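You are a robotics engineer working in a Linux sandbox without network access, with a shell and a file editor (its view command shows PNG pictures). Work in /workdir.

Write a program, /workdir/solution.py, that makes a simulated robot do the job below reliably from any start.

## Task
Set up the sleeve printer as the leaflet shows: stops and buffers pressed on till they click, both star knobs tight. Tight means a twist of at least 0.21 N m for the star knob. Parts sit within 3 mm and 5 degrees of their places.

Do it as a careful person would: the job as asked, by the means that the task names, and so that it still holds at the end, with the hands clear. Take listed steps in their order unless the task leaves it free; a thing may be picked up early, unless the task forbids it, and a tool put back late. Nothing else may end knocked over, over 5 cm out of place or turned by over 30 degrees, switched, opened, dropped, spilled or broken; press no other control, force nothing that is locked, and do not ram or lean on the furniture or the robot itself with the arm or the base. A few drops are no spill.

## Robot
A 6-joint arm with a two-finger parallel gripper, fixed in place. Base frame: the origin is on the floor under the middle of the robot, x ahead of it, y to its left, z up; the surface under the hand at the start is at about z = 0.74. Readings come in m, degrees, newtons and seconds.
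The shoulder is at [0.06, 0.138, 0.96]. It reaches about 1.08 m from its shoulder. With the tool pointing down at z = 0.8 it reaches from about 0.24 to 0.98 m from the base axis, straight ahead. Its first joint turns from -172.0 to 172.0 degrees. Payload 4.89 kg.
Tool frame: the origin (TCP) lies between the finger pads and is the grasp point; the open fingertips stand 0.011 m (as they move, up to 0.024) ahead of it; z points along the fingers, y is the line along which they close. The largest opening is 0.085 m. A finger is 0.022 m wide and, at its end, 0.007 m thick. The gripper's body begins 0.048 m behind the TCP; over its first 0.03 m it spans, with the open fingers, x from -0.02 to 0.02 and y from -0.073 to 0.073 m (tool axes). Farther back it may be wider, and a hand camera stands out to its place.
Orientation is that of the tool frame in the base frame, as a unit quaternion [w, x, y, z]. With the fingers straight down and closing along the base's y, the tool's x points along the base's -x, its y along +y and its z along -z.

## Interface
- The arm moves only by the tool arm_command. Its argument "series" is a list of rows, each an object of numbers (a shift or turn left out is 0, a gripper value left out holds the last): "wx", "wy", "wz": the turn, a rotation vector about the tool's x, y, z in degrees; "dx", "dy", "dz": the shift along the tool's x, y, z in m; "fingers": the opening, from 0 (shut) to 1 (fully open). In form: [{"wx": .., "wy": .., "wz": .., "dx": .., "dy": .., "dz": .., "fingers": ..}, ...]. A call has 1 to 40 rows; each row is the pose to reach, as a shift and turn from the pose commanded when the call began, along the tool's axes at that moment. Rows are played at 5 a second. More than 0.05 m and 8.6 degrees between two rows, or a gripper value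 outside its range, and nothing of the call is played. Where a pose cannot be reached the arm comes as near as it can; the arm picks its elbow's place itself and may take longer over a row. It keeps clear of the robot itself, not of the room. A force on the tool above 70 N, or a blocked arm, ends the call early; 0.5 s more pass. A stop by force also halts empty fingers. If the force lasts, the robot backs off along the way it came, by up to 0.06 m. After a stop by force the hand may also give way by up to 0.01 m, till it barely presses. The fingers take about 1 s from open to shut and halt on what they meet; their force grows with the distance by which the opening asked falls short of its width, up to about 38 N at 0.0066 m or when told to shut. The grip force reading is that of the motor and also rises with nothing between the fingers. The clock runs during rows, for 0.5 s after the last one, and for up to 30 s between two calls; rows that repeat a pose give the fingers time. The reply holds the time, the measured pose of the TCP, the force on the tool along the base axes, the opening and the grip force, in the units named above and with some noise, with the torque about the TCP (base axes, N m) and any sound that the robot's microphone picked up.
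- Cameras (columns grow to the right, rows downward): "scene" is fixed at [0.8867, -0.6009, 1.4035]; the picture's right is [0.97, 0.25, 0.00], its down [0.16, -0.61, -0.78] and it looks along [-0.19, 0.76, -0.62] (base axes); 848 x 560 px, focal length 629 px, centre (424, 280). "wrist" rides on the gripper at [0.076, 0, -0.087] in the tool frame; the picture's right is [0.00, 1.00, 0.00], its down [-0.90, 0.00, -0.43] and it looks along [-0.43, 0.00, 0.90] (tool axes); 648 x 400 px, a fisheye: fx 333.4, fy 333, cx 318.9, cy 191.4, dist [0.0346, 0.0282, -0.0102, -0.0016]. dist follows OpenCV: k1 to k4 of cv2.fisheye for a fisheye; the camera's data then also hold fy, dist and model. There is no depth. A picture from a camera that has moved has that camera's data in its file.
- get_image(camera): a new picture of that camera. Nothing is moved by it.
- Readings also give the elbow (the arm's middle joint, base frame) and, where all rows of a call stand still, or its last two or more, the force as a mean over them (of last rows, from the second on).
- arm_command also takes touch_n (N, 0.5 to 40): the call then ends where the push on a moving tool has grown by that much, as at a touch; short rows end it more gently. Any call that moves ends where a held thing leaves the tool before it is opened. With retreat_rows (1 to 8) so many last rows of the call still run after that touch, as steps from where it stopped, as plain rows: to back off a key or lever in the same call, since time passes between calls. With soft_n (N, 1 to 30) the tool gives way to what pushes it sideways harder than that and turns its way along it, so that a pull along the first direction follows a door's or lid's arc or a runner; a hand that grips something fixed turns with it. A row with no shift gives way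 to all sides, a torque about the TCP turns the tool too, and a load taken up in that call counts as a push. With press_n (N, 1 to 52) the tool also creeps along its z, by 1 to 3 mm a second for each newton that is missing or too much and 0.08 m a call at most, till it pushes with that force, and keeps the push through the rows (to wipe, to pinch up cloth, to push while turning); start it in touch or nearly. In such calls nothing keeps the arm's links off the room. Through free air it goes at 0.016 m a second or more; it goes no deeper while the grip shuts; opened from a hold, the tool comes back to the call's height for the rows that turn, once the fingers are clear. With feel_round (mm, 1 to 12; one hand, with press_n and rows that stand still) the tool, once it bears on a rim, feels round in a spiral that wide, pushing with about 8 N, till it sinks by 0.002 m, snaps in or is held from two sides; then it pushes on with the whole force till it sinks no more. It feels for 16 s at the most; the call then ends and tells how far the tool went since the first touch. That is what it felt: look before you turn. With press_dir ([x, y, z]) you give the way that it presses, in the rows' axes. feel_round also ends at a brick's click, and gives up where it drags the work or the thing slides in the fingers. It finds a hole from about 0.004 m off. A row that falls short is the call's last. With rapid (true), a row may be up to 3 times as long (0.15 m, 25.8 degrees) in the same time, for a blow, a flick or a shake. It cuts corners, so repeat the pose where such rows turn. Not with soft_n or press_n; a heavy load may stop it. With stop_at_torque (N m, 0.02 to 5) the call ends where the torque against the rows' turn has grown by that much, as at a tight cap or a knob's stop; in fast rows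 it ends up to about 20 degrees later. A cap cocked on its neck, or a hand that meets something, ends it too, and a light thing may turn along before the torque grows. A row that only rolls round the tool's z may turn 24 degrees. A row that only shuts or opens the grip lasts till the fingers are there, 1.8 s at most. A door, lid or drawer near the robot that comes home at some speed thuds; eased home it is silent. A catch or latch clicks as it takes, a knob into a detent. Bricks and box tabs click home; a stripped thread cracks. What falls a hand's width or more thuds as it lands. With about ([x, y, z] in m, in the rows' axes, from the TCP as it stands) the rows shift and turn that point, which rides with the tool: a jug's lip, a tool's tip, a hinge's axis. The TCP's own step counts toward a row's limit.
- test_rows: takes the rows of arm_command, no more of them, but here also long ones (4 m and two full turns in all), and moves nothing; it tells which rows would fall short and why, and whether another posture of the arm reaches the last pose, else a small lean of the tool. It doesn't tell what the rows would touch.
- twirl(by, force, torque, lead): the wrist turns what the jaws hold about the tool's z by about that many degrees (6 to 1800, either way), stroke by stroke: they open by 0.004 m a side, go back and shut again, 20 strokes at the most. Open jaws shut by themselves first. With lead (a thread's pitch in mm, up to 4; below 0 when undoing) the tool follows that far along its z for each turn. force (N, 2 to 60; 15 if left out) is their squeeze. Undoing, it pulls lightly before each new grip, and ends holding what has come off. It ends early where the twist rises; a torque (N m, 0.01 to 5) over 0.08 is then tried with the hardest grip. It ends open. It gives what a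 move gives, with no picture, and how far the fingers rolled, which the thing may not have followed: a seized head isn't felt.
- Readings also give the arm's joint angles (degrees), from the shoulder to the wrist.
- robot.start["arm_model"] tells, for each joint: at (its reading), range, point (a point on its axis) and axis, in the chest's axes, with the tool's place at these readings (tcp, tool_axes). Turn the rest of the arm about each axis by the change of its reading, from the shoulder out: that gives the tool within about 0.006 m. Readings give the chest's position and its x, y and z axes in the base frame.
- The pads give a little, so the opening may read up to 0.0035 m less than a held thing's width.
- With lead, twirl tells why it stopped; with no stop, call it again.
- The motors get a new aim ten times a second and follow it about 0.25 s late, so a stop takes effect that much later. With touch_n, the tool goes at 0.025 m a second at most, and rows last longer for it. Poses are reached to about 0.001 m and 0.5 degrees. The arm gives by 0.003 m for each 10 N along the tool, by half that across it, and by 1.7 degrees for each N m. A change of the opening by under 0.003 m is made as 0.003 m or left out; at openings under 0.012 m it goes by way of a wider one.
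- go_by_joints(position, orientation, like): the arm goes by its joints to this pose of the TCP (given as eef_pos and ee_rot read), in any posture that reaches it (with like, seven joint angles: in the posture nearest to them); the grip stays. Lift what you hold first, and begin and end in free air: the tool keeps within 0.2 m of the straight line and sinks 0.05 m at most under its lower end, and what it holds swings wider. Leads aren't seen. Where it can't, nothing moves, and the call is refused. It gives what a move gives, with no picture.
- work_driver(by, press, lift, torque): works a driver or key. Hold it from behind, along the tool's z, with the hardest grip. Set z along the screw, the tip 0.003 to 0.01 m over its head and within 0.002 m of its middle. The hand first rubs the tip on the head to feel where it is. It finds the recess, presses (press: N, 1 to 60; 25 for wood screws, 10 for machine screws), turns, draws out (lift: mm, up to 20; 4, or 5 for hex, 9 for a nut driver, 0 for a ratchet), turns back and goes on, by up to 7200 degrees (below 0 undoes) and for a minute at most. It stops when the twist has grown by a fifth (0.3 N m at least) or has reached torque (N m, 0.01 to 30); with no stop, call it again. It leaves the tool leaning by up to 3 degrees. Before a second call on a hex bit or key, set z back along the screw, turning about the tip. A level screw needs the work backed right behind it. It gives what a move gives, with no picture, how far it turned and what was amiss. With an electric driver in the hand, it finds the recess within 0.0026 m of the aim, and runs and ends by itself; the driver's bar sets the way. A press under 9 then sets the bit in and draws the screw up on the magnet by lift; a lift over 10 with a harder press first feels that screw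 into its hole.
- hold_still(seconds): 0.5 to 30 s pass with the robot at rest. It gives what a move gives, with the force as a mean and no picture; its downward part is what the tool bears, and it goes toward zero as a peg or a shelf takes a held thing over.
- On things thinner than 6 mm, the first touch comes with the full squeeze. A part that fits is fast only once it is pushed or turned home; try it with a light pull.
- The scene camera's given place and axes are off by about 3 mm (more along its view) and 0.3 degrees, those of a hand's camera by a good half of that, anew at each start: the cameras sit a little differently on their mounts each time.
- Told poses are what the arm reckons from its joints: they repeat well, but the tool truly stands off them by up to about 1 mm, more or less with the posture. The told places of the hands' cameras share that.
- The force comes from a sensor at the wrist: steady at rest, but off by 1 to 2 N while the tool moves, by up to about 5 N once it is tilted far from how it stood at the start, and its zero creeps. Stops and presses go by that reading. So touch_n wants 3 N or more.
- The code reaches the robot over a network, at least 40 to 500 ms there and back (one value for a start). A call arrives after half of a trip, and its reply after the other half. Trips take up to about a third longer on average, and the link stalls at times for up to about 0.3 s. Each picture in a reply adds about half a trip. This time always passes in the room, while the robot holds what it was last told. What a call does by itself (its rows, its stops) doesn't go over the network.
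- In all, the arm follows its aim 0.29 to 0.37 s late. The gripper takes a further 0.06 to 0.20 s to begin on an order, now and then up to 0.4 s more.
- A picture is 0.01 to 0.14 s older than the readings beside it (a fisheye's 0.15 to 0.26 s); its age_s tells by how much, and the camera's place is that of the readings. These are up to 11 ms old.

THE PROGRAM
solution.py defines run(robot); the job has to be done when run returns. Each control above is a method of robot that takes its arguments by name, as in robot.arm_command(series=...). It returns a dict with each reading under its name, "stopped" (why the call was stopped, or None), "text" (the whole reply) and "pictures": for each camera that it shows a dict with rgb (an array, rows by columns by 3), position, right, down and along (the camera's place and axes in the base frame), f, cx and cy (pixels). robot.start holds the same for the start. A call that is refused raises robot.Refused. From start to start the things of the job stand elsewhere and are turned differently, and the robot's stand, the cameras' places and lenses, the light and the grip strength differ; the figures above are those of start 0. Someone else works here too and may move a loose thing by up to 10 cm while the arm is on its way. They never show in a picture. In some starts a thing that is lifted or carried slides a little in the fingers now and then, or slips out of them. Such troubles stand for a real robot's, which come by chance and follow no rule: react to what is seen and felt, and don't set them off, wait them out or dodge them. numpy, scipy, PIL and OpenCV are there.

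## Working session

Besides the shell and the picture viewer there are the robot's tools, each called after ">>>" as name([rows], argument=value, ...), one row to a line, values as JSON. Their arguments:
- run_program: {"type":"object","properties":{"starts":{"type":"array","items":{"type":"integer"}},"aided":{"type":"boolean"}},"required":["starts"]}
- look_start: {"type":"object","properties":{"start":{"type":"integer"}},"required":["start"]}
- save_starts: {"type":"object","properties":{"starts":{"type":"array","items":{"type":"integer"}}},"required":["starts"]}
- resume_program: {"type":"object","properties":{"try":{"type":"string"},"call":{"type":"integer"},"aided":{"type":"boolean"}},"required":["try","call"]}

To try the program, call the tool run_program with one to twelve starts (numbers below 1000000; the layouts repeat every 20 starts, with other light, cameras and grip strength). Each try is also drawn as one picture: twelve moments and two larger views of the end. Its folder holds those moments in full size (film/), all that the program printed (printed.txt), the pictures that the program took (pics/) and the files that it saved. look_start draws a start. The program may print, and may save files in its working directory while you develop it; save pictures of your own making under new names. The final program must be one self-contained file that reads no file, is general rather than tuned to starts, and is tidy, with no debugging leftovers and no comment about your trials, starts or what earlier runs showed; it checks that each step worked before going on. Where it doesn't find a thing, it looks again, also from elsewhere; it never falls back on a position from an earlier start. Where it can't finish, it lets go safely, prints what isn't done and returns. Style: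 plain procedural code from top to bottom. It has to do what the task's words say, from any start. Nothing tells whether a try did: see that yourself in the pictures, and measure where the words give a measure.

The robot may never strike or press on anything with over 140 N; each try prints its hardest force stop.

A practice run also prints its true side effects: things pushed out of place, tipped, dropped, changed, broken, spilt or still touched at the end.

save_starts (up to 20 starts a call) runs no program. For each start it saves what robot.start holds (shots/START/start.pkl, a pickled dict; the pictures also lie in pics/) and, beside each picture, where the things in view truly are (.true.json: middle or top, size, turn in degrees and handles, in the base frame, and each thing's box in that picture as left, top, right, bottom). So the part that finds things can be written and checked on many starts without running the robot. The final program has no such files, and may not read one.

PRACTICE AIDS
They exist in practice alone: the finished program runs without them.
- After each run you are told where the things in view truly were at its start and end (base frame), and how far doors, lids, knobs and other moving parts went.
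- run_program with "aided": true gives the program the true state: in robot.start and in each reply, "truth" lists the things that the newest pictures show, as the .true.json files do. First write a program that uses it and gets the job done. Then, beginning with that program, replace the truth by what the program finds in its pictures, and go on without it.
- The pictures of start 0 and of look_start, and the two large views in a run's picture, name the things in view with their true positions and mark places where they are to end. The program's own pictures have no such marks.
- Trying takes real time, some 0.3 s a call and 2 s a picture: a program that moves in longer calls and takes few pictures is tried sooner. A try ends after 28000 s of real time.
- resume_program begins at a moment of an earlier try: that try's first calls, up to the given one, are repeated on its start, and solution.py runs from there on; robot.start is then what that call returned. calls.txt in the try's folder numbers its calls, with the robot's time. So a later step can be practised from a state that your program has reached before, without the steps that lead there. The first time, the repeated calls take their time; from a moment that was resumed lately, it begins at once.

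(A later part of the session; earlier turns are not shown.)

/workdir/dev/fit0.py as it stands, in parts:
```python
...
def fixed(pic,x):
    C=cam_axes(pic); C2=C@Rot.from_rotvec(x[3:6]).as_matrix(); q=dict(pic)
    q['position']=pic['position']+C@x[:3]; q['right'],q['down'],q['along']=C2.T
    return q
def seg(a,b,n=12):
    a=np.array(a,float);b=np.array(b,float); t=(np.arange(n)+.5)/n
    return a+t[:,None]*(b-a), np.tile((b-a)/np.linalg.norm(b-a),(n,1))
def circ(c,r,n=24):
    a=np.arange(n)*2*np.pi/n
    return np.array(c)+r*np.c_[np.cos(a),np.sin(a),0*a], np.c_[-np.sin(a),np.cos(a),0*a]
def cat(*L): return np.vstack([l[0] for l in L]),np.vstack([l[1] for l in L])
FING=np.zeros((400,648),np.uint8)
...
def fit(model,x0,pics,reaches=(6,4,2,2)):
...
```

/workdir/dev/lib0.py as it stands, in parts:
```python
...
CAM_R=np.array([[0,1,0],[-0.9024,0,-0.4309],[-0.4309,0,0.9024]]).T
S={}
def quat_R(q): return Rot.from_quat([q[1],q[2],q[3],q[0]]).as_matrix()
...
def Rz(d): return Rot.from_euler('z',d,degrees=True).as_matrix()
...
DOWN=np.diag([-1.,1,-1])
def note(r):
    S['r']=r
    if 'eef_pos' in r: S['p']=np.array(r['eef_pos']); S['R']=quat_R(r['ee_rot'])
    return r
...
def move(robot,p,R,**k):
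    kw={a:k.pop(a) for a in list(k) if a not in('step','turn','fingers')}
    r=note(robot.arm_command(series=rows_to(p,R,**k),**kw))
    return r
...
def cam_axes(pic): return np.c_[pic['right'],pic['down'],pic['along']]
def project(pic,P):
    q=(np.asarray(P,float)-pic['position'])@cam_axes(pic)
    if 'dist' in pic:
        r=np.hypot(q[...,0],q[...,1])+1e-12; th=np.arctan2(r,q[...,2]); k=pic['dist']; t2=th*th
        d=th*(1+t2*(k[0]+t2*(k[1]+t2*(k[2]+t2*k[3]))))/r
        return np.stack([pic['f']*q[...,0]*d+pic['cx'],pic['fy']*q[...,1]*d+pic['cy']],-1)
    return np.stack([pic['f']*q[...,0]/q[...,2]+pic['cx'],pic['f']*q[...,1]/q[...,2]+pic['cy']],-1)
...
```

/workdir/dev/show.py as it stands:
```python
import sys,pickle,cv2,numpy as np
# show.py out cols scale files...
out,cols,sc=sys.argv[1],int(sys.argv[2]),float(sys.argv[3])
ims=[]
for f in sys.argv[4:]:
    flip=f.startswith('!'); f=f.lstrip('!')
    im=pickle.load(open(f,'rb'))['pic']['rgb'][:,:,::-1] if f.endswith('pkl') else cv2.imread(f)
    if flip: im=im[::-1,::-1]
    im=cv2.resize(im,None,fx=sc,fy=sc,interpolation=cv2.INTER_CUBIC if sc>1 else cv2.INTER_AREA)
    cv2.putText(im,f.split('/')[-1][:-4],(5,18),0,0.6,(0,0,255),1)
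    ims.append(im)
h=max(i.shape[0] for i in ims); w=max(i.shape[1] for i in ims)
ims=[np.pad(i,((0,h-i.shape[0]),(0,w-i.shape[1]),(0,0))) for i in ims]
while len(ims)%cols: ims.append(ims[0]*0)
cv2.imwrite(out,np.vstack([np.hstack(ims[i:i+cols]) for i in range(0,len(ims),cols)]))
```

```bash
cd /workdir; cat dev/lib0.py > solution.py; cat >> solution.py <<'EOF'
def run(robot):
    note(robot.start)
    move(robot,[0.6,0.15,0.95],Rz(30)@DOWN); note(robot.hold_still(seconds=0.5))
    def rel():
        return (R0.T@(S['p']-p0)*1000).round(1).tolist(), Rot.from_matrix(R0.T@S['R']).as_rotvec(degrees=True).round(1).tolist()
    def go(*rows): note(robot.arm_command(series=list(rows)))
    p0,R0=S['p'],S['R']; o=[]
    for i in range(14): go(dict(dx=0.0002)); o.append(rel()[0][:2])
    print('A dx .2',o)
    p0,R0=S['p'],S['R']; o=[]
    for i in range(14): go(dict(wz=0.1)); o.append((rel()[1][2],S['r']['joint angles'][6]))
    print('A wz .1',o)
    p0,R0=S['p'],S['R']; o=[]
    for i in range(10): go(dict(dx=0.004),dict(dx=0.004),dict(dx=0.0002)); o.append(rel()[0][:2])
    print('B dx .2',o)
    p0,R0=S['p'],S['R']; o=[]
    for i in range(10): go(dict(wz=3),dict(wz=3),dict(wz=0.1)); o.append((rel()[1][2],S['r']['joint angles'][6]))
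    print('B wz .1',o)
    p0,R0=S['p'],S['R']; o=[]
    for i in range(10): go(dict(dx=0.0002,dz=0.004*(-1)**i)); o.append(rel()[0])
    print('C dx .2 with dz',o)
    p0,R0=S['p'],S['R']; o=[]
    for i in range(10): go(dict(wz=0.1,dz=0.004*(-1)**i)); o.append((rel()[1][2],S['r']['joint angles'][6]))
    print('C wz .1 with dz',o)
    p0,R0=S['p'],S['R']; o=[]
    for i in range(10): go(dict(dx=0.0023,wz=1.15)); o.append((rel()[0][0],rel()[1][2]))
    print('D 2.3, 1.15',o)
EOF
R=runs/004_start11; python3 dev/show.py v/a.png 3 1 $R/b06.pkl $R/b09.pkl $R/bed0_0.pkl $R/bed0_4.pkl $R/screen0_0.pkl $R/screen0_4.pkl $R/plate0_1.pkl $R/knob0_0.pkl $R/knob0_1.pkl $R/knob1_1.pkl $R/stop0_0.pkl $R/buffer0_2.pkl $R/squeegee0_0.pkl $R/f2.pkl $R/f6.pkl
```

```text
(no output)
```

>>> run_program(starts=[11])

```text
start 11: the program ran to its end; ended at 103 s after 80 calls; force stops 0; side effects: none; picture: runs/005_start11/film.png
truly, at the start (base frame, m): printer base middle [0.64, 0.18, 0.765], turned -45.0 degrees; printing bed middle [0.478, 0.425, 0.755], turned 40.0 degrees; orange screen middle [0.298, 0.465, 0.757], turned -145.0 degrees; clamp plate middle [0.793, -0.011, 0.75], turned 31.0 degrees; clamp plate middle [0.88, -0.068, 0.75], turned 127.0 degrees; small squeegee middle [0.923, 0.074, 0.788], turned -45.0 degrees; blank sleeve pack middle [1.02, 0.009, 0.756], turned 55.0 degrees; register stop middle [0.786, -0.203, 0.749], turned -61.0 degrees; register stop middle [0.833, -0.089, 0.755], turned 33.0 degrees; register stop middle [0.862, -0.114, 0.755], turned 119.0 degrees; rubber buffer middle [0.673, -0.054, 0.749], turned -139.0 degrees; rubber buffer middle [0.781, -0.15, 0.756], turned -148.0 degrees; star knob middle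 [0.825, 0.1, 0.754], turned 48.0 degrees; star knob middle [0.88, 0.008, 0.758], turned 48.0 degrees
truly, at the end (base frame, m): printer base middle [0.64, 0.18, 0.765], turned -45.0 degrees; printing bed middle [0.478, 0.425, 0.755], turned 40.0 degrees; orange screen middle [0.298, 0.465, 0.757], turned -145.0 degrees; clamp plate middle [0.793, -0.011, 0.75], turned 31.0 degrees; clamp plate middle [0.88, -0.068, 0.75], turned 127.0 degrees; small squeegee middle [0.923, 0.074, 0.788], turned -45.0 degrees; blank sleeve pack middle [1.02, 0.009, 0.756], turned 55.0 degrees; register stop middle [0.786, -0.203, 0.749], turned -61.0 degrees; register stop middle [0.833, -0.089, 0.755], turned 33.0 degrees; register stop middle [0.862, -0.114, 0.755], turned 119.0 degrees; rubber buffer middle [0.673, -0.054, 0.749], turned -139.0 degrees; rubber buffer middle [0.781, -0.15, 0.756], turned -148.0 degrees; star knob middle [0.825, 0.1, 0.754], turned 48.0 degrees; star knob middle [0.88, 0.008, 0.758], turned 48.0 degrees; hinge plate middle [0.72, 0.26, 0.787], turned to -0.0 degrees (shut 0.0, open 100.0); press parts board middle [0.877, -0.049, 0.754], turned -45.0 degrees
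truly, parts that move: hinge plate turns from 0 (shut) to 100 (open) degrees: -0 at the start, -0 to -0 on the way, -0 at the end
A dx .2 [[0.1, 0.1], [0.1, 0.1], [1.3, 0.0], [1.3, 0.0], [1.3, 0.0], [1.3, 0.0], [1.3, 0.0], [1.8, -0.2], [1.8, -0.2], [1.8, -0.1], [1.8, -0.1], [3.0, 0.1], [2.9, 0.2], [2.9, 0.2]]
A wz .1 [(0.0, -28.6), (0.0, -28.6), (0.6, -28.1), (0.6, -28.1), (0.6, -28.1), (0.6, -28.1), (0.6, -28.1), (1.1, -27.6), (1.1, -27.6), (1.1, -27.6), (1.1, -27.6), (1.1, -27.6), (1.5, -27.1), (1.5, -27.1)]
B dx .2 [[0.4, 0.1], [0.6, 0.1], [0.9, 0.0], [1.6, -0.0], [1.6, -0.0], [1.5, 0.0], [1.8, -0.0], [1.8, -0.4], [2.2, -0.1], [2.3, -0.2]]
B wz .1 [(0.1, -27.2), (0.1, -27.1), (0.2, -27.0), (0.7, -26.6), (0.6, -26.7), (0.5, -26.7), (0.8, -26.4), (0.8, -26.4), (0.9, -26.4), (0.9, -26.4)]
C dx .2 with dz [[-0.0, 0.3, 3.4], [-0.0, 0.1, -0.6], [1.0, 0.2, 3.6], [0.9, 0.5, -0.4], [1.0, 0.2, 3.5], [1.2, 0.4, -0.7], [0.8, 0.4, 3.4], [2.1, 0.5, -0.9], [2.0, 0.7, 3.6], [2.2, 0.7, -0.8]]
C wz .1 with dz [(0.0, -26.4), (0.0, -26.4), (0.5, -25.9), (0.5, -25.9), (0.5, -25.9), (0.5, -25.9), (0.5, -25.9), (0.9, -25.4), (0.9, -25.4), (0.9, -25.4)]
D 2.3, 1.15 [(2.2, 0.9), (4.2, 2.5), (6.9, 3.4), (9.0, 4.7), (11.0, 5.7), (13.9, 7.0), (15.9, 8.1), (18.2, 9.0), (20.0, 10.5), (22.5, 11.5)]
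```

View /workdir/v/a.png

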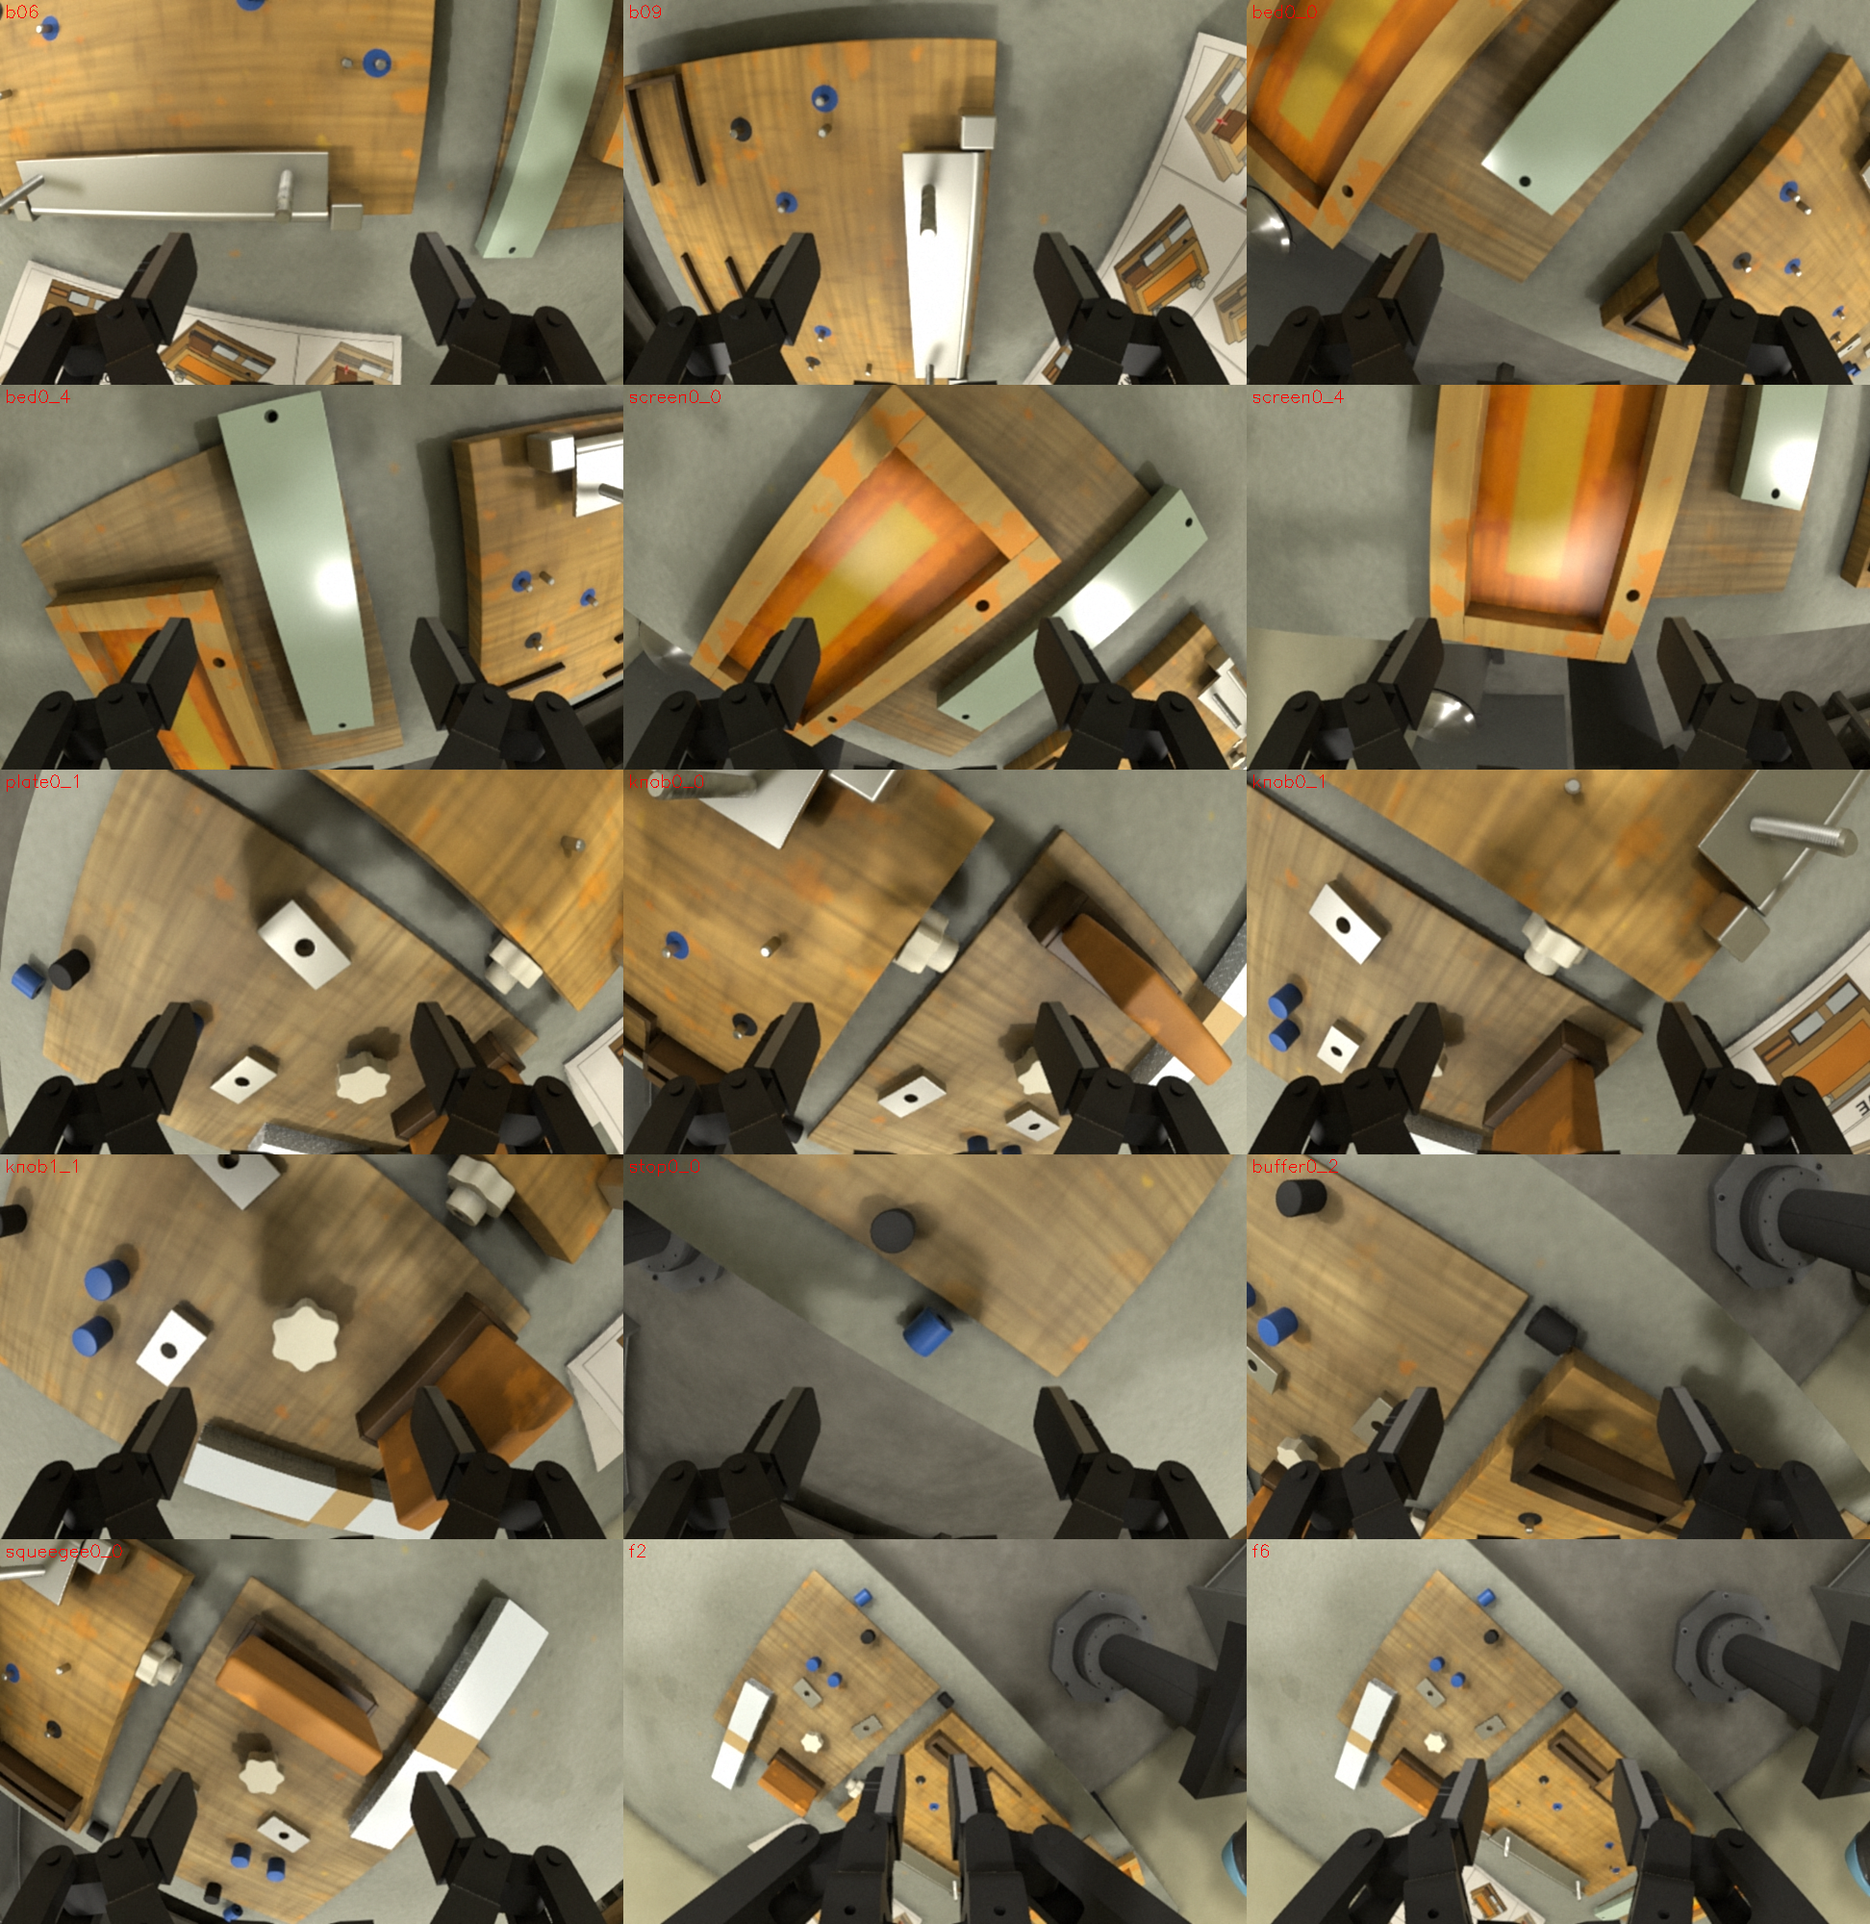

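```bash
cd /workdir; cat > dev/cal.py <<'EOF'
from fit0 import *
import glob
M=np.array([[-0.1415,0.0385,0],[-0.07,0,0],[0.07,0,0],[-0.125,-0.024,0],[0.125,-0.024,0]])
def disc(pic,c):
    img=pic['rgb'].astype(np.float32); W=img[...,0]+0.3*img[...,1]-0.8*img[...,2]
    c=c.copy()
    for it,span in enumerate((0.0065,0.004,0.002,0.002)):
        a=np.linspace(0,2*np.pi,48,endpoint=False); n=np.c_[np.cos(a),np.sin(a),0*a]
        s=np.arange(-span,span,0.0001)
        uv=project(pic,c+n[:,None]*(0.008+s)[None,:,None])
        if uv[...,0].min()<2 or uv[...,0].max()>645 or uv[...,1].min()<2 or uv[...,1].max()>397: return None
        v=ndi.map_coordinates(W,[uv[...,1],uv[...,0]],order=1)
        g=ndi.gaussian_filter1d(v,4,axis=1,order=1,mode='nearest'); k=g.argmax(1); st=g.max(1)
        f=least_squares(lambda x:(n[:,:2]@x[:2]+x[2]-s[k]*1000),[0,0,0],loss='cauchy',f_scale=0.2)
        c[:2]+=f.x[:2]/1000
    inl=np.abs(f.fun)<0.35
    if inl.mean()<0.7 or abs(f.x[2])>0.8: return None
    return project(pic,c)
def calib(pics,B,yaw):
    obs=[]
    for i,p in enumerate(pics):
        for j,m in enumerate(M):
            o=disc(p,np.array([B[0],B[1],0.7625])+Rz(yaw)@(m-[0,0.001,0]))
            if o is not None: obs.append((i,j,o))
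    def res(x):
        P=x[6:9]+M@Rz(x[9]*1000).T
        return np.concatenate([project(fixed(pics[i],x),P[j])-uv for i,j,uv in obs]+[x[:3]*10])
    f=least_squares(res,np.r_[np.zeros(6),B[0],B[1],0.762,yaw/1000],loss='soft_l1',f_scale=0.3,x_scale=0.001)
    print(len(obs),f.x[:3]*1000,np.degrees(f.x[3:6]),f.x[6:9],f.x[9]*1000,f.fun.std())
    return f.x
def load(pat): return [pickle.load(open(f,'rb'))['pic'] for f in sorted(glob.glob(pat))]
EOF
cat > dev/geo4.py <<'EOF'
from cal import *
R='runs/004_start11/'
cal=calib(load(R+'b[01]*.pkl'),[0.64,0.18],-45)
L=lambda p:[fixed(q,cal) for q in load(R+p)]
def pose(x,PT): Q=Rz(x[3]); return (x[:3]+PT[0]@Q.T)/1000, PT[1]@Q.T
def rect(a,b,z=0,cx=0,cy=0,n=14): return cat(seg([cx-a,cy-b,z],[cx+a,cy-b,z],n),seg([cx+a,cy-b,z],[cx+a,cy+b,z],n//2),seg([cx+a,cy+b,z],[cx-a,cy+b,z],n),seg([cx-a,cy+b,z],[cx-a,cy-b,z],n//2))
def pr(name,r): print(name,r[0].round(2),r[1],round(r[2],2)); return r[0]
P=L('bed*.pkl')
b=pr('bed',fit(lambda x:pose(x,rect(x[4],x[5])),[478,425,764,40,131,28],P))
for s in(-1,1): pr('hole',fit(lambda x:pose(b,circ(x[:3],x[3])),[s*123,0,0,3],P,(3,2,1.5)))
P=L('screen*.pkl')
b=pr('screen',fit(lambda x:pose(x,rect(x[4],x[5],n=30)),[298,465,768,-145,150,75],P))
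pr('inner',fit(lambda x:pose(b,rect(x[0],x[1],x[2],n=30)),[125,50,0],P))
pr('window',fit(lambda x:pose(b,rect(x[0],x[1],x[2],x[3],x[4],n=30)),[100,18,-21,0,0],P,(8,6,4,2)))
for s in(-1,1): pr('hole',fit(lambda x:pose(b,circ(x[:3],x[3])),[s*95,62.5,0,3.5],P,(5,3,2,1.5)))
P=L('plate*.pkl')+L('knob1*.pkl')
b=pr('plate',fit(lambda x:pose(x,rect(x[4],x[5])),[793,-11,755,31,22,12],P))
pr('hole',fit(lambda x:pose(b,circ(x[:3],x[3])),[0,0,0,4],P,(3,2,1.5)))
P=L('squeegee*.pkl')
b=pr('squeegee',fit(lambda x:pose(x,rect(x[4],x[5])),[923,74,827,-45,45,8.5],P))
def orth(pic,O,Q,xr,yr,res):
    xs=np.arange(*xr,res); ys=np.arange(yr[1],yr[0],-res); X,Y=np.meshgrid(xs,ys)
    uv=project(pic,O+np.stack([X,Y,0*X],-1)@Q.T/1000).astype(np.float32); im=cv2.remap(pic['rgb'],uv[...,0],uv[...,1],cv2.INTER_CUBIC)
    for g in np.arange(np.ceil(xr[0]/5)*5,xr[1],5):
        for h in np.arange(np.ceil(yr[0]/5)*5,yr[1],5): cv2.circle(im,(int((g-xr[0])/res),int((yr[1]-h)/res)),2 if g==0 or h==0 else 1,(255,0,0),-1)
    return im
O=cal[6:9]; RB=Rz(cal[9]*1000); ims=[]
for p in L('b[01]*.pkl')+L('knob0*.pkl'):
    for sx in(-1,1):
        c=O+RB@[sx*0.095,0.101,0]; uv=project(p,c+np.array([[0,0,0.02],[0,0,0.065]]))
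        d=c-p['position']; 
        if (uv[:,0]>5).all() and (uv[:,0]<643).all() and (uv[:,1]>5).all() and (uv[:,1]<395).all() and np.hypot(*d[:2])>0.075 and np.hypot(*d[:2])<0.17 and not FING[uv[:,1].astype(int),uv[:,0].astype(int)].any():
            d[2]=0; d/=np.linalg.norm(d); e=np.cross(d,[0,0,1]); print(sx,(RB.T@e).round(2))
            ims.append(orth(p,c,np.c_[e,[0,0,1],d],(-10,10),(10,75),0.125))
top=np.hstack(ims[:10])
k=[orth(L('knob1*.pkl')[i],np.array([0.88,0.008,0.770]),Rz(48),(-25,25),(-25,25),0.125) for i in (0,1)]
k+=[orth(L(n)[0],np.array([0.825,0.1,0.754]),Rz(45),(-25,25),(-25,25),0.125) for n in ('knob0_0.pkl','knob0_1.pkl')]
k=np.hstack(k); top=np.pad(top,((0,0),(0,k.shape[1]-top.shape[1]),(0,0)))
cv2.imwrite('v/a.png',np.vstack([top,k])[:,:,::-1])
EOF
python3 dev/geo4.py; R=runs/004_start11; python3 dev/show.py v/b.png 2 1 $R/hand0.pkl $R/hand2.pkl
```

```text
40 [ 1.58023762  0.86436566 -1.08047585] [-0.09725951  0.13328008  0.00338572] [0.63983495 0.17884591 0.76978747] -44.99154493653808 0.15698612884774735
bed [478.06 423.55 766.65  39.94 130.98  28.03] 189 0.2
hole [-122.94    0.01    0.11    3.4 ] 124 0.17
hole [123.01   0.12  -0.18   3.47] 76 0.16
screen [ 298.49  463.77  770.51 -144.5   149.95   74.87] 347 0.14
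inner [125.2   49.94  -0.32] 362 0.2
window [ 97.25  15.23 -20.48  -0.49  -2.18] 224 0.43
hole [-90.16  62.43  -0.24   4.64] 100 0.13
hole [94.74 62.78  0.09 -0.  ] 122 0.19
plate [793.07 -11.77 757.06  31.56  21.7   11.89] 219 0.26
hole [-0.04  0.03  0.13  4.8 ] 124 0.26
squeegee [923.2   73.11 827.75 -44.89  44.55   8.1 ] 131 0.33
-1 [0.98 0.2  0.  ]
-1 [0.26 0.97 0.  ]
-1 [0.97 0.26 0.  ]
1 [ 0.96 -0.26  0.  ]
1 [ 0.98 -0.19  0.  ]
-1 [ 1.   -0.09  0.  ]
-1 [-0.02 -1.    0.  ]
```

View /workdir/v/a.png

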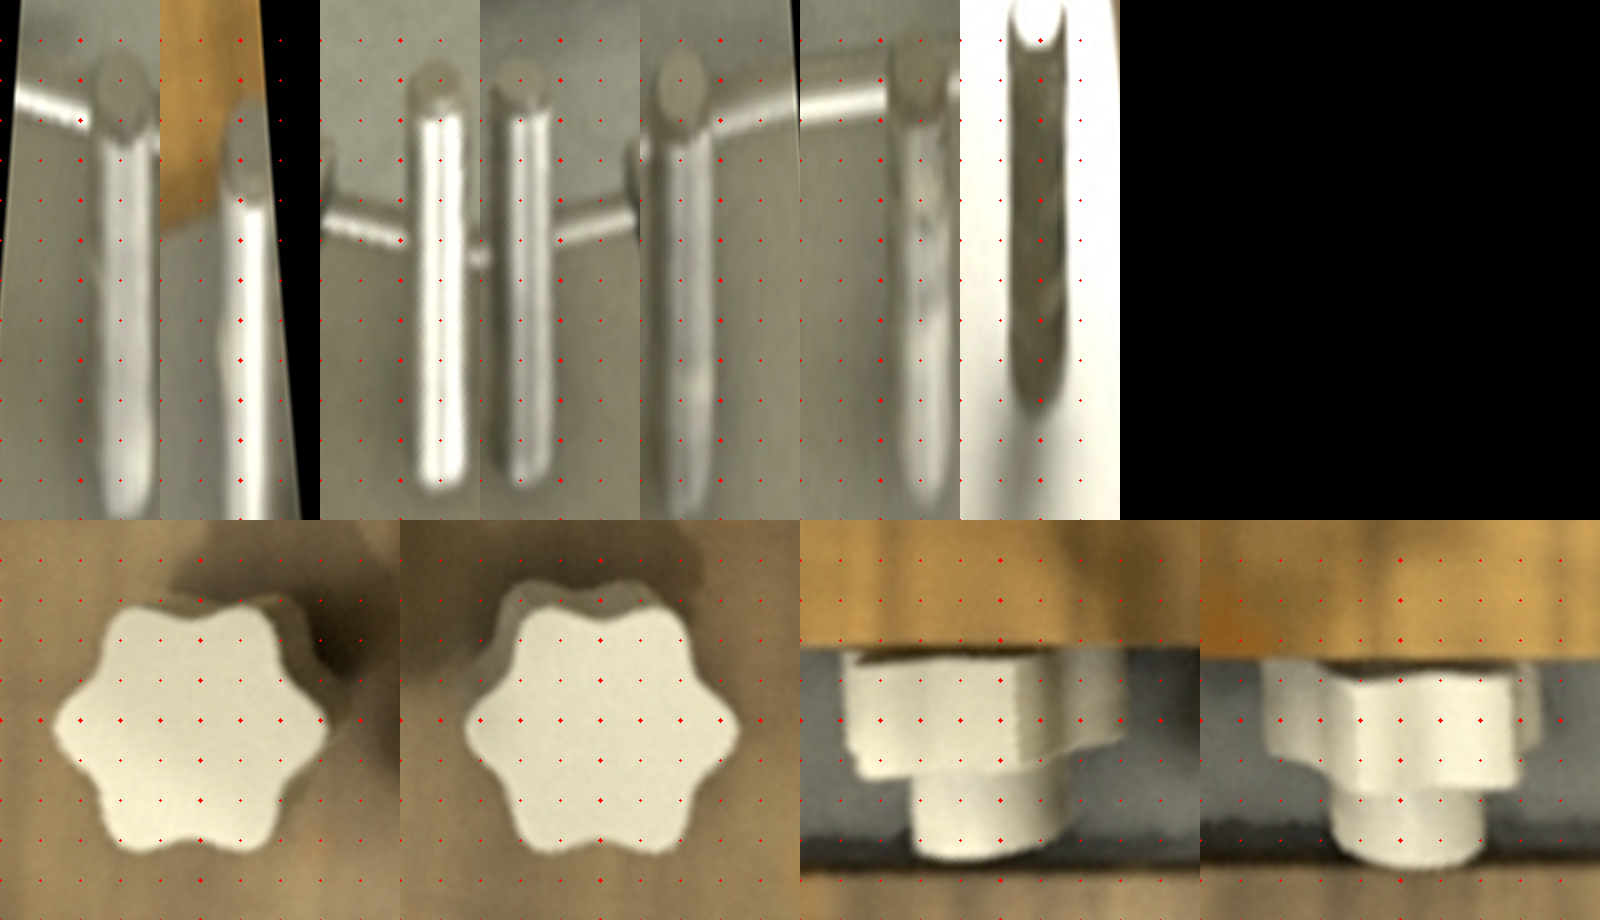

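View /workdir/v/b.png

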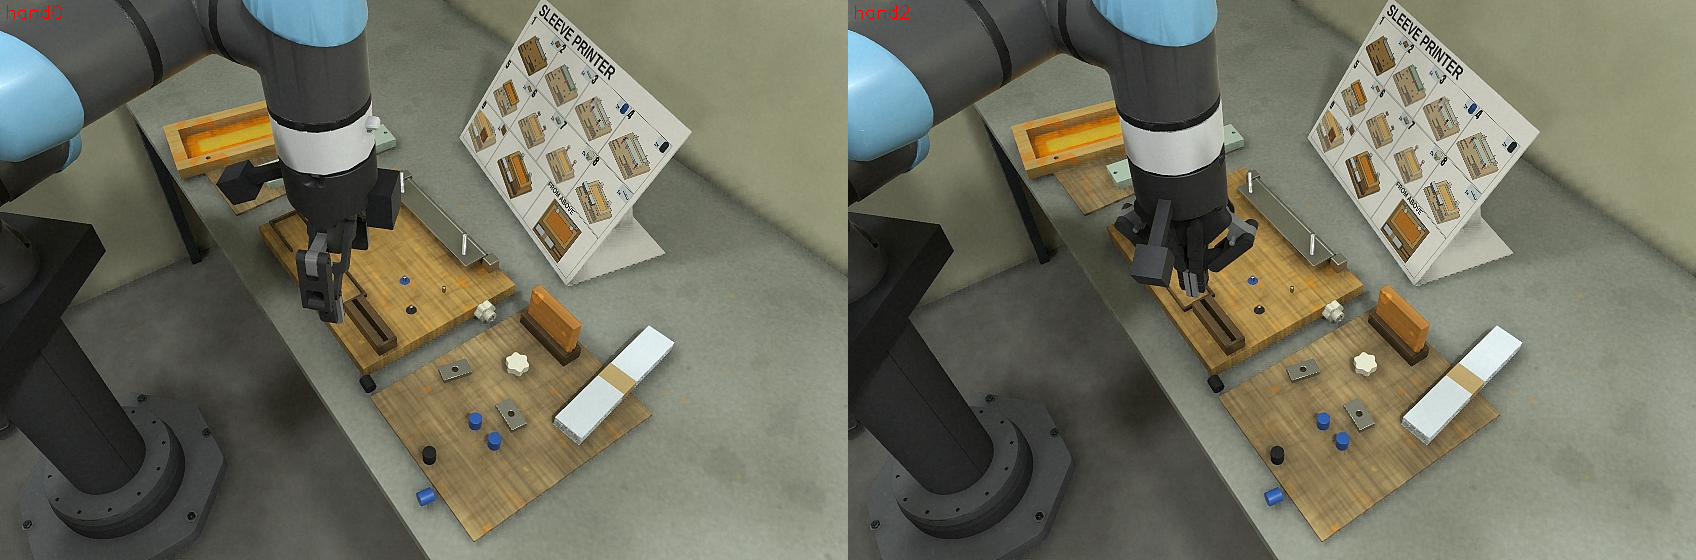

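```bash
cd /workdir; cat > dev/geo5.py <<'EOF'
from cal import *
for R,pat,B in (('runs/003_start0/','b*.pkl',[0.605,0.216]),('runs/004_start11/','b[01]*.pkl',[0.64,0.18])):
    pics=load(R+pat); obs=[]; B=np.array([*B,0.7625]); RB=Rz(-45)
    print(pics[0]['f'],pics[0]['fy'],pics[0]['cx'],pics[0]['cy'],pics[0]['dist'])
    for i,p in enumerate(pics):
        for j,m in enumerate(M):
            o=disc(p,B+RB@(m-[0,0.001,0]))
            if o is not None: obs.append((i,j,o))
    def res(x):
        P=x[6:].reshape(-1,3)
        return np.concatenate([project(fixed(pics[i],x),P[j])-uv for i,j,uv in obs]+[[1000*(0.9*x[2]-0.43*x[1])]])
    f=least_squares(res,np.r_[np.zeros(6),(B+M@RB.T).ravel()],loss='soft_l1',f_scale=0.3,x_scale=0.001)
    print(f.x[:3]*1000,np.degrees(f.x[3:6]),f.fun.std()); print(((f.x[6:].reshape(-1,3)-B)@RB*1000).round(2))
    D=[pickle.load(open(f,'rb')) for f in sorted(glob.glob(R+pat))]
    A=[];y=[]
    for d in D:
        Q=quat_R(d['r']['ee_rot']); p=np.array(d['r']['eef_pos'])
        A.append(np.c_[Q,np.eye(3)[:,:2]]); y.append(d['pic']['position']-p)
    print(np.linalg.lstsq(np.vstack(A),np.concatenate(y),rcond=None)[0]*1000)
import json
for i in range(20):
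    d=pickle.load(open(f'shots/{i}/start.pkl','rb')); p=d['pictures']['wrist']; Q=quat_R(d['ee_rot'])
    print(i,(Q.T@(p['position']-d['eef_pos'])*1000).round(1),Rot.from_matrix(CAM_R.T@Q.T@cam_axes(p)).as_rotvec(degrees=True).round(1),p['f'],p['cx'],p['cy'],p['rgb'].shape,d['pictures']['scene']['rgb'].shape,[t['size']+t['foot_top_z'] for t in json.load(open(f'shots/{i}/pics/000_scene.true.json'))['things'] if t['name']=='printer base'])
EOF
python3 dev/geo5.py
```

```text
333.4 333.0 318.9 191.4 [ 0.0346  0.0282 -0.0102 -0.0016]
[1.25946916 1.29037943 0.61614269] [-0.06572834  0.15844319 -0.10788094] 0.1937232138695552
[[-141.56   36.63    0.66]
 [ -70.09   -1.91    0.58]
 [  69.92   -1.95    0.53]
 [-125.1   -25.88    0.57]
 [ 124.92  -25.94    0.4 ]]
[ 75.58176825   0.04641616 -86.36005706  -0.7377229   -0.55854399]
333.4 333.0 318.9 191.4 [ 0.0346  0.0282 -0.0102 -0.0016]
[1.64060571 0.21397413 0.09795328] [-0.10610813  0.12296618 -0.00217641] 0.14332788846040573
[[-140.98   37.57    5.65]
 [ -69.35   -0.97    5.89]
 [  70.77   -0.95    5.87]
 [-124.37  -25.01    5.92]
 [ 125.73  -24.88    5.97]]
[ 75.0505307   -0.02954262 -86.45231504   0.48980399  -1.04712834]
0 [ 76.4  -0.4 -86.4] [ 0.  -0.   0.1] 333.4 318.9 191.4 (400, 648, 3) (560, 848, 3) [[0.35, 0.28, 0.05, 0.74, 0.79]]
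1 [ 75.8  -0.6 -87.1] [-0. -0.  0.] 333.4 318.9 191.4 (400, 648, 3) (560, 848, 3) [[0.35, 0.28, 0.05, 0.74, 0.79]]
2 [ 73.9  -0.3 -86.6] [ 0.1 -0.  -0.1] 333.4 318.9 191.4 (400, 648, 3) (560, 848, 3) [[0.35, 0.28, 0.05, 0.74, 0.79]]
3 [ 75.5   1.2 -86.6] [ 0.1 -0.  -0. ] 333.4 318.9 191.4 (400, 648, 3) (560, 848, 3) [[0.35, 0.28, 0.05, 0.74, 0.79]]
4 [ 73.9  -0.5 -86.4] [ 0.  -0.1 -0. ] 333.4 318.9 191.4 (400, 648, 3) (560, 848, 3) [[0.35, 0.28, 0.05, 0.74, 0.79]]
5 [ 75.9   0.4 -86.2] [-0.   0.  -0.1] 333.4 318.9 191.4 (400, 648, 3) (560, 848, 3) [[0.35, 0.28, 0.05, 0.74, 0.79]]
6 [ 75.9   0.3 -86.4] [0.1 0.  0.1] 333.4 318.9 191.4 (400, 648, 3) (560, 848, 3) [[0.35, 0.28, 0.05, 0.74, 0.79]]
7 [ 74.2   1.2 -86.1] [ 0.1  0.1 -0.1] 333.4 318.9 191.4 (400, 648, 3) (560, 848, 3) [[0.35, 0.28, 0.05, 0.74, 0.79]]
8 [ 74.8   1.1 -86.7] [ 0.1  0.  -0. ] 333.4 318.9 191.4 (400, 648, 3) (560, 848, 3) [[0.35, 0.28, 0.05, 0.74, 0.79]]
9 [ 74.1   0.8 -86.5] [ 0.   0.1 -0.2] 333.4 318.9 191.4 (400, 648, 3) (560, 848, 3) [[0.35, 0.28, 0.05, 0.74, 0.79]]
10 [ 74.3  -0.7 -86.5] [ 0.1  0.1 -0.1] 333.4 318.9 191.4 (400, 648, 3) (560, 848, 3) [[0.35, 0.28, 0.05, 0.74, 0.79]]
11 [ 74.5  -1.2 -86.4] [ 0.1 -0.1  0. ] 333.4 318.9 191.4 (400, 648, 3) (560, 848, 3) [[0.35, 0.28, 0.05, 0.74, 0.79]]
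12 [ 74.7  -0.9 -86.4] [0.1 0.  0. ] 333.4 318.9 191.4 (400, 648, 3) (560, 848, 3) [[0.35, 0.28, 0.05, 0.74, 0.79]]
13 [ 75.6   1.2 -86.3] [-0.1  0.1 -0. ] 333.4 318.9 191.4 (400, 648, 3) (560, 848, 3) [[0.35, 0.28, 0.05, 0.74, 0.79]]
14 [ 75.7  -1.3 -86.3] [-0.   0.1  0. ] 333.4 318.9 191.4 (400, 648, 3) (560, 848, 3) [[0.35, 0.28, 0.05, 0.74, 0.79]]
15 [ 73.8  -0.6 -86.5] [ 0.1 -0.   0.1] 333.4 318.9 191.4 (400, 648, 3) (560, 848, 3) [[0.35, 0.28, 0.05, 0.74, 0.79]]
16 [ 75.1  -1.1 -86.6] [ 0.1  0.1 -0.1] 333.4 318.9 191.4 (400, 648, 3) (560, 848, 3) [[0.35, 0.28, 0.05, 0.74, 0.79]]
17 [ 73.9  -0.3 -86.7] [ 0.1 -0.   0.1] 333.4 318.9 191.4 (400, 648, 3) (560, 848, 3) [[0.35, 0.28, 0.05, 0.74, 0.79]]
18 [ 76.   -0.6 -86.4] [ 0.1 -0.  -0. ] 333.4 318.9 191.4 (400, 648, 3) (560, 848, 3) [[0.35, 0.28, 0.05, 0.74, 0.79]]
19 [ 74.3  -1.  -86.6] [ 0.2 -0.  -0. ] 333.4 318.9 191.4 (400, 648, 3) (560, 848, 3) [[0.35, 0.28, 0.05, 0.74, 0.79]]
```

```bash
cd /workdir; cat > dev/geo6.py <<'EOF'
from cal import *
def pose(x,PT): Q=Rz(x[3]); return (x[:3]+PT[0]@Q.T)/1000, PT[1]@Q.T
def rect(a,b,z=0,cx=0,cy=0,n=14): return cat(seg([cx-a,cy-b,z],[cx+a,cy-b,z],n),seg([cx+a,cy-b,z],[cx+a,cy+b,z],n//2),seg([cx+a,cy+b,z],[cx-a,cy+b,z],n),seg([cx-a,cy+b,z],[cx-a,cy-b,z],n//2))
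def pr(name,r): print(name,r[0].round(2),r[1],round(r[2],2)); return r[0]
for R,pat,B,bed in (('runs/003_start0/','b*.pkl',[0.605,0.216],[452,429,762,52]),('runs/004_start11/','b[01]*.pkl',[0.64,0.18],[478,425,764,40])):
    cal=calib(load(R+pat),B,-45); P=[fixed(q,cal) for q in load(R+pat)]
    print('cam raised by',-1000*(0.9*cal[2]-0.43*cal[1]))
    pr('bed',fit(lambda x:pose(x,rect(x[4],x[5])),bed+[131,28],P))
    b=np.r_[cal[6:9]*1000,cal[9]*1000]
    pr('base',fit(lambda x:pose(b,rect(*x)),[175,140,0,0,0],P))
    pr('hinge',fit(lambda x:pose(b,rect(*x)),[113,22,19.5,0,108],P))
    pr('holder',fit(lambda x:pose(b,rect(*x)),[49,13,22.5,119,-102],P,(3,2,1.5)))
    pr('cradle',fit(lambda x:pose(b,rect(*x)),[112.5,23.5,7.3,-52,-93.5],P,(3,2,1.5)))
    if '003' in R:
        def orth(pic,z,xr,yr,res):
            xs=np.arange(*xr,res); ys=np.arange(yr[1],yr[0],-res); X,Y=np.meshgrid(xs,ys)
            uv=project(pic,cal[6:9]+np.stack([X,Y,0*X+z],-1)@Rz(b[3]).T/1000).astype(np.float32); im=cv2.remap(pic['rgb'],uv[...,0],uv[...,1],cv2.INTER_CUBIC)
            im=(255*(im/255.)**0.6).astype(np.uint8)
            for g in np.arange(np.ceil(xr[0]/5)*5,xr[1],5):
                for h in np.arange(np.ceil(yr[0]/5)*5,yr[1],5): cv2.circle(im,(int((g-xr[0])/res),int((yr[1]-h)/res)),2 if g==120 or h==-100 else 1,(0,0,255),-1)
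            return im
        ims=[orth(P[i],22.5,(55,180),(-125,-70),0.16) for i in (6,13,18,21,25,9)]
        cv2.imwrite('v/a.png',np.vstack([np.hstack(ims[i:i+2]) for i in (0,2,4)])[:,:,::-1])
EOF
python3 dev/geo6.py
```

```text
91 [ 1.26304059  1.79532022 -0.41621706] [-0.06326791  0.15738381 -0.10802492] [0.60357557 0.21470642 0.76419408] -45.019528719422475 0.19653032215956345
cam raised by 1.1465830432682045
bed [451.53 428.29 760.76  51.9  131.36  28.13] 302 0.17
base [174.87 139.56  -1.     0.1    0.32] 435 0.27
hinge [113.01  19.68  19.73   0.12 106.22] 493 0.33
holder [  48.     12.83   22.58  118.27 -102.27] 413 0.36
cradle [112.51  23.59   7.32 -51.93 -93.62] 537 0.26
40 [ 1.58023762  0.86436566 -1.08047585] [-0.09725951  0.13328008  0.00338572] [0.63983495 0.17884591 0.76978747] -44.99154493653808 0.15698612884774735
cam raised by 1.3441054966586987
bed [477.49 424.   765.79  40.02 131.59  28.31] 108 0.15
base [174.83 139.8   -0.88   0.07   0.44] 215 0.27
hinge [113.11  19.81  19.15   0.09 106.43] 376 0.36
holder [  47.77   13.11   23.38  117.83 -102.07] 129 0.34
cradle [112.45  23.59   7.63 -51.88 -93.63] 206 0.19
```

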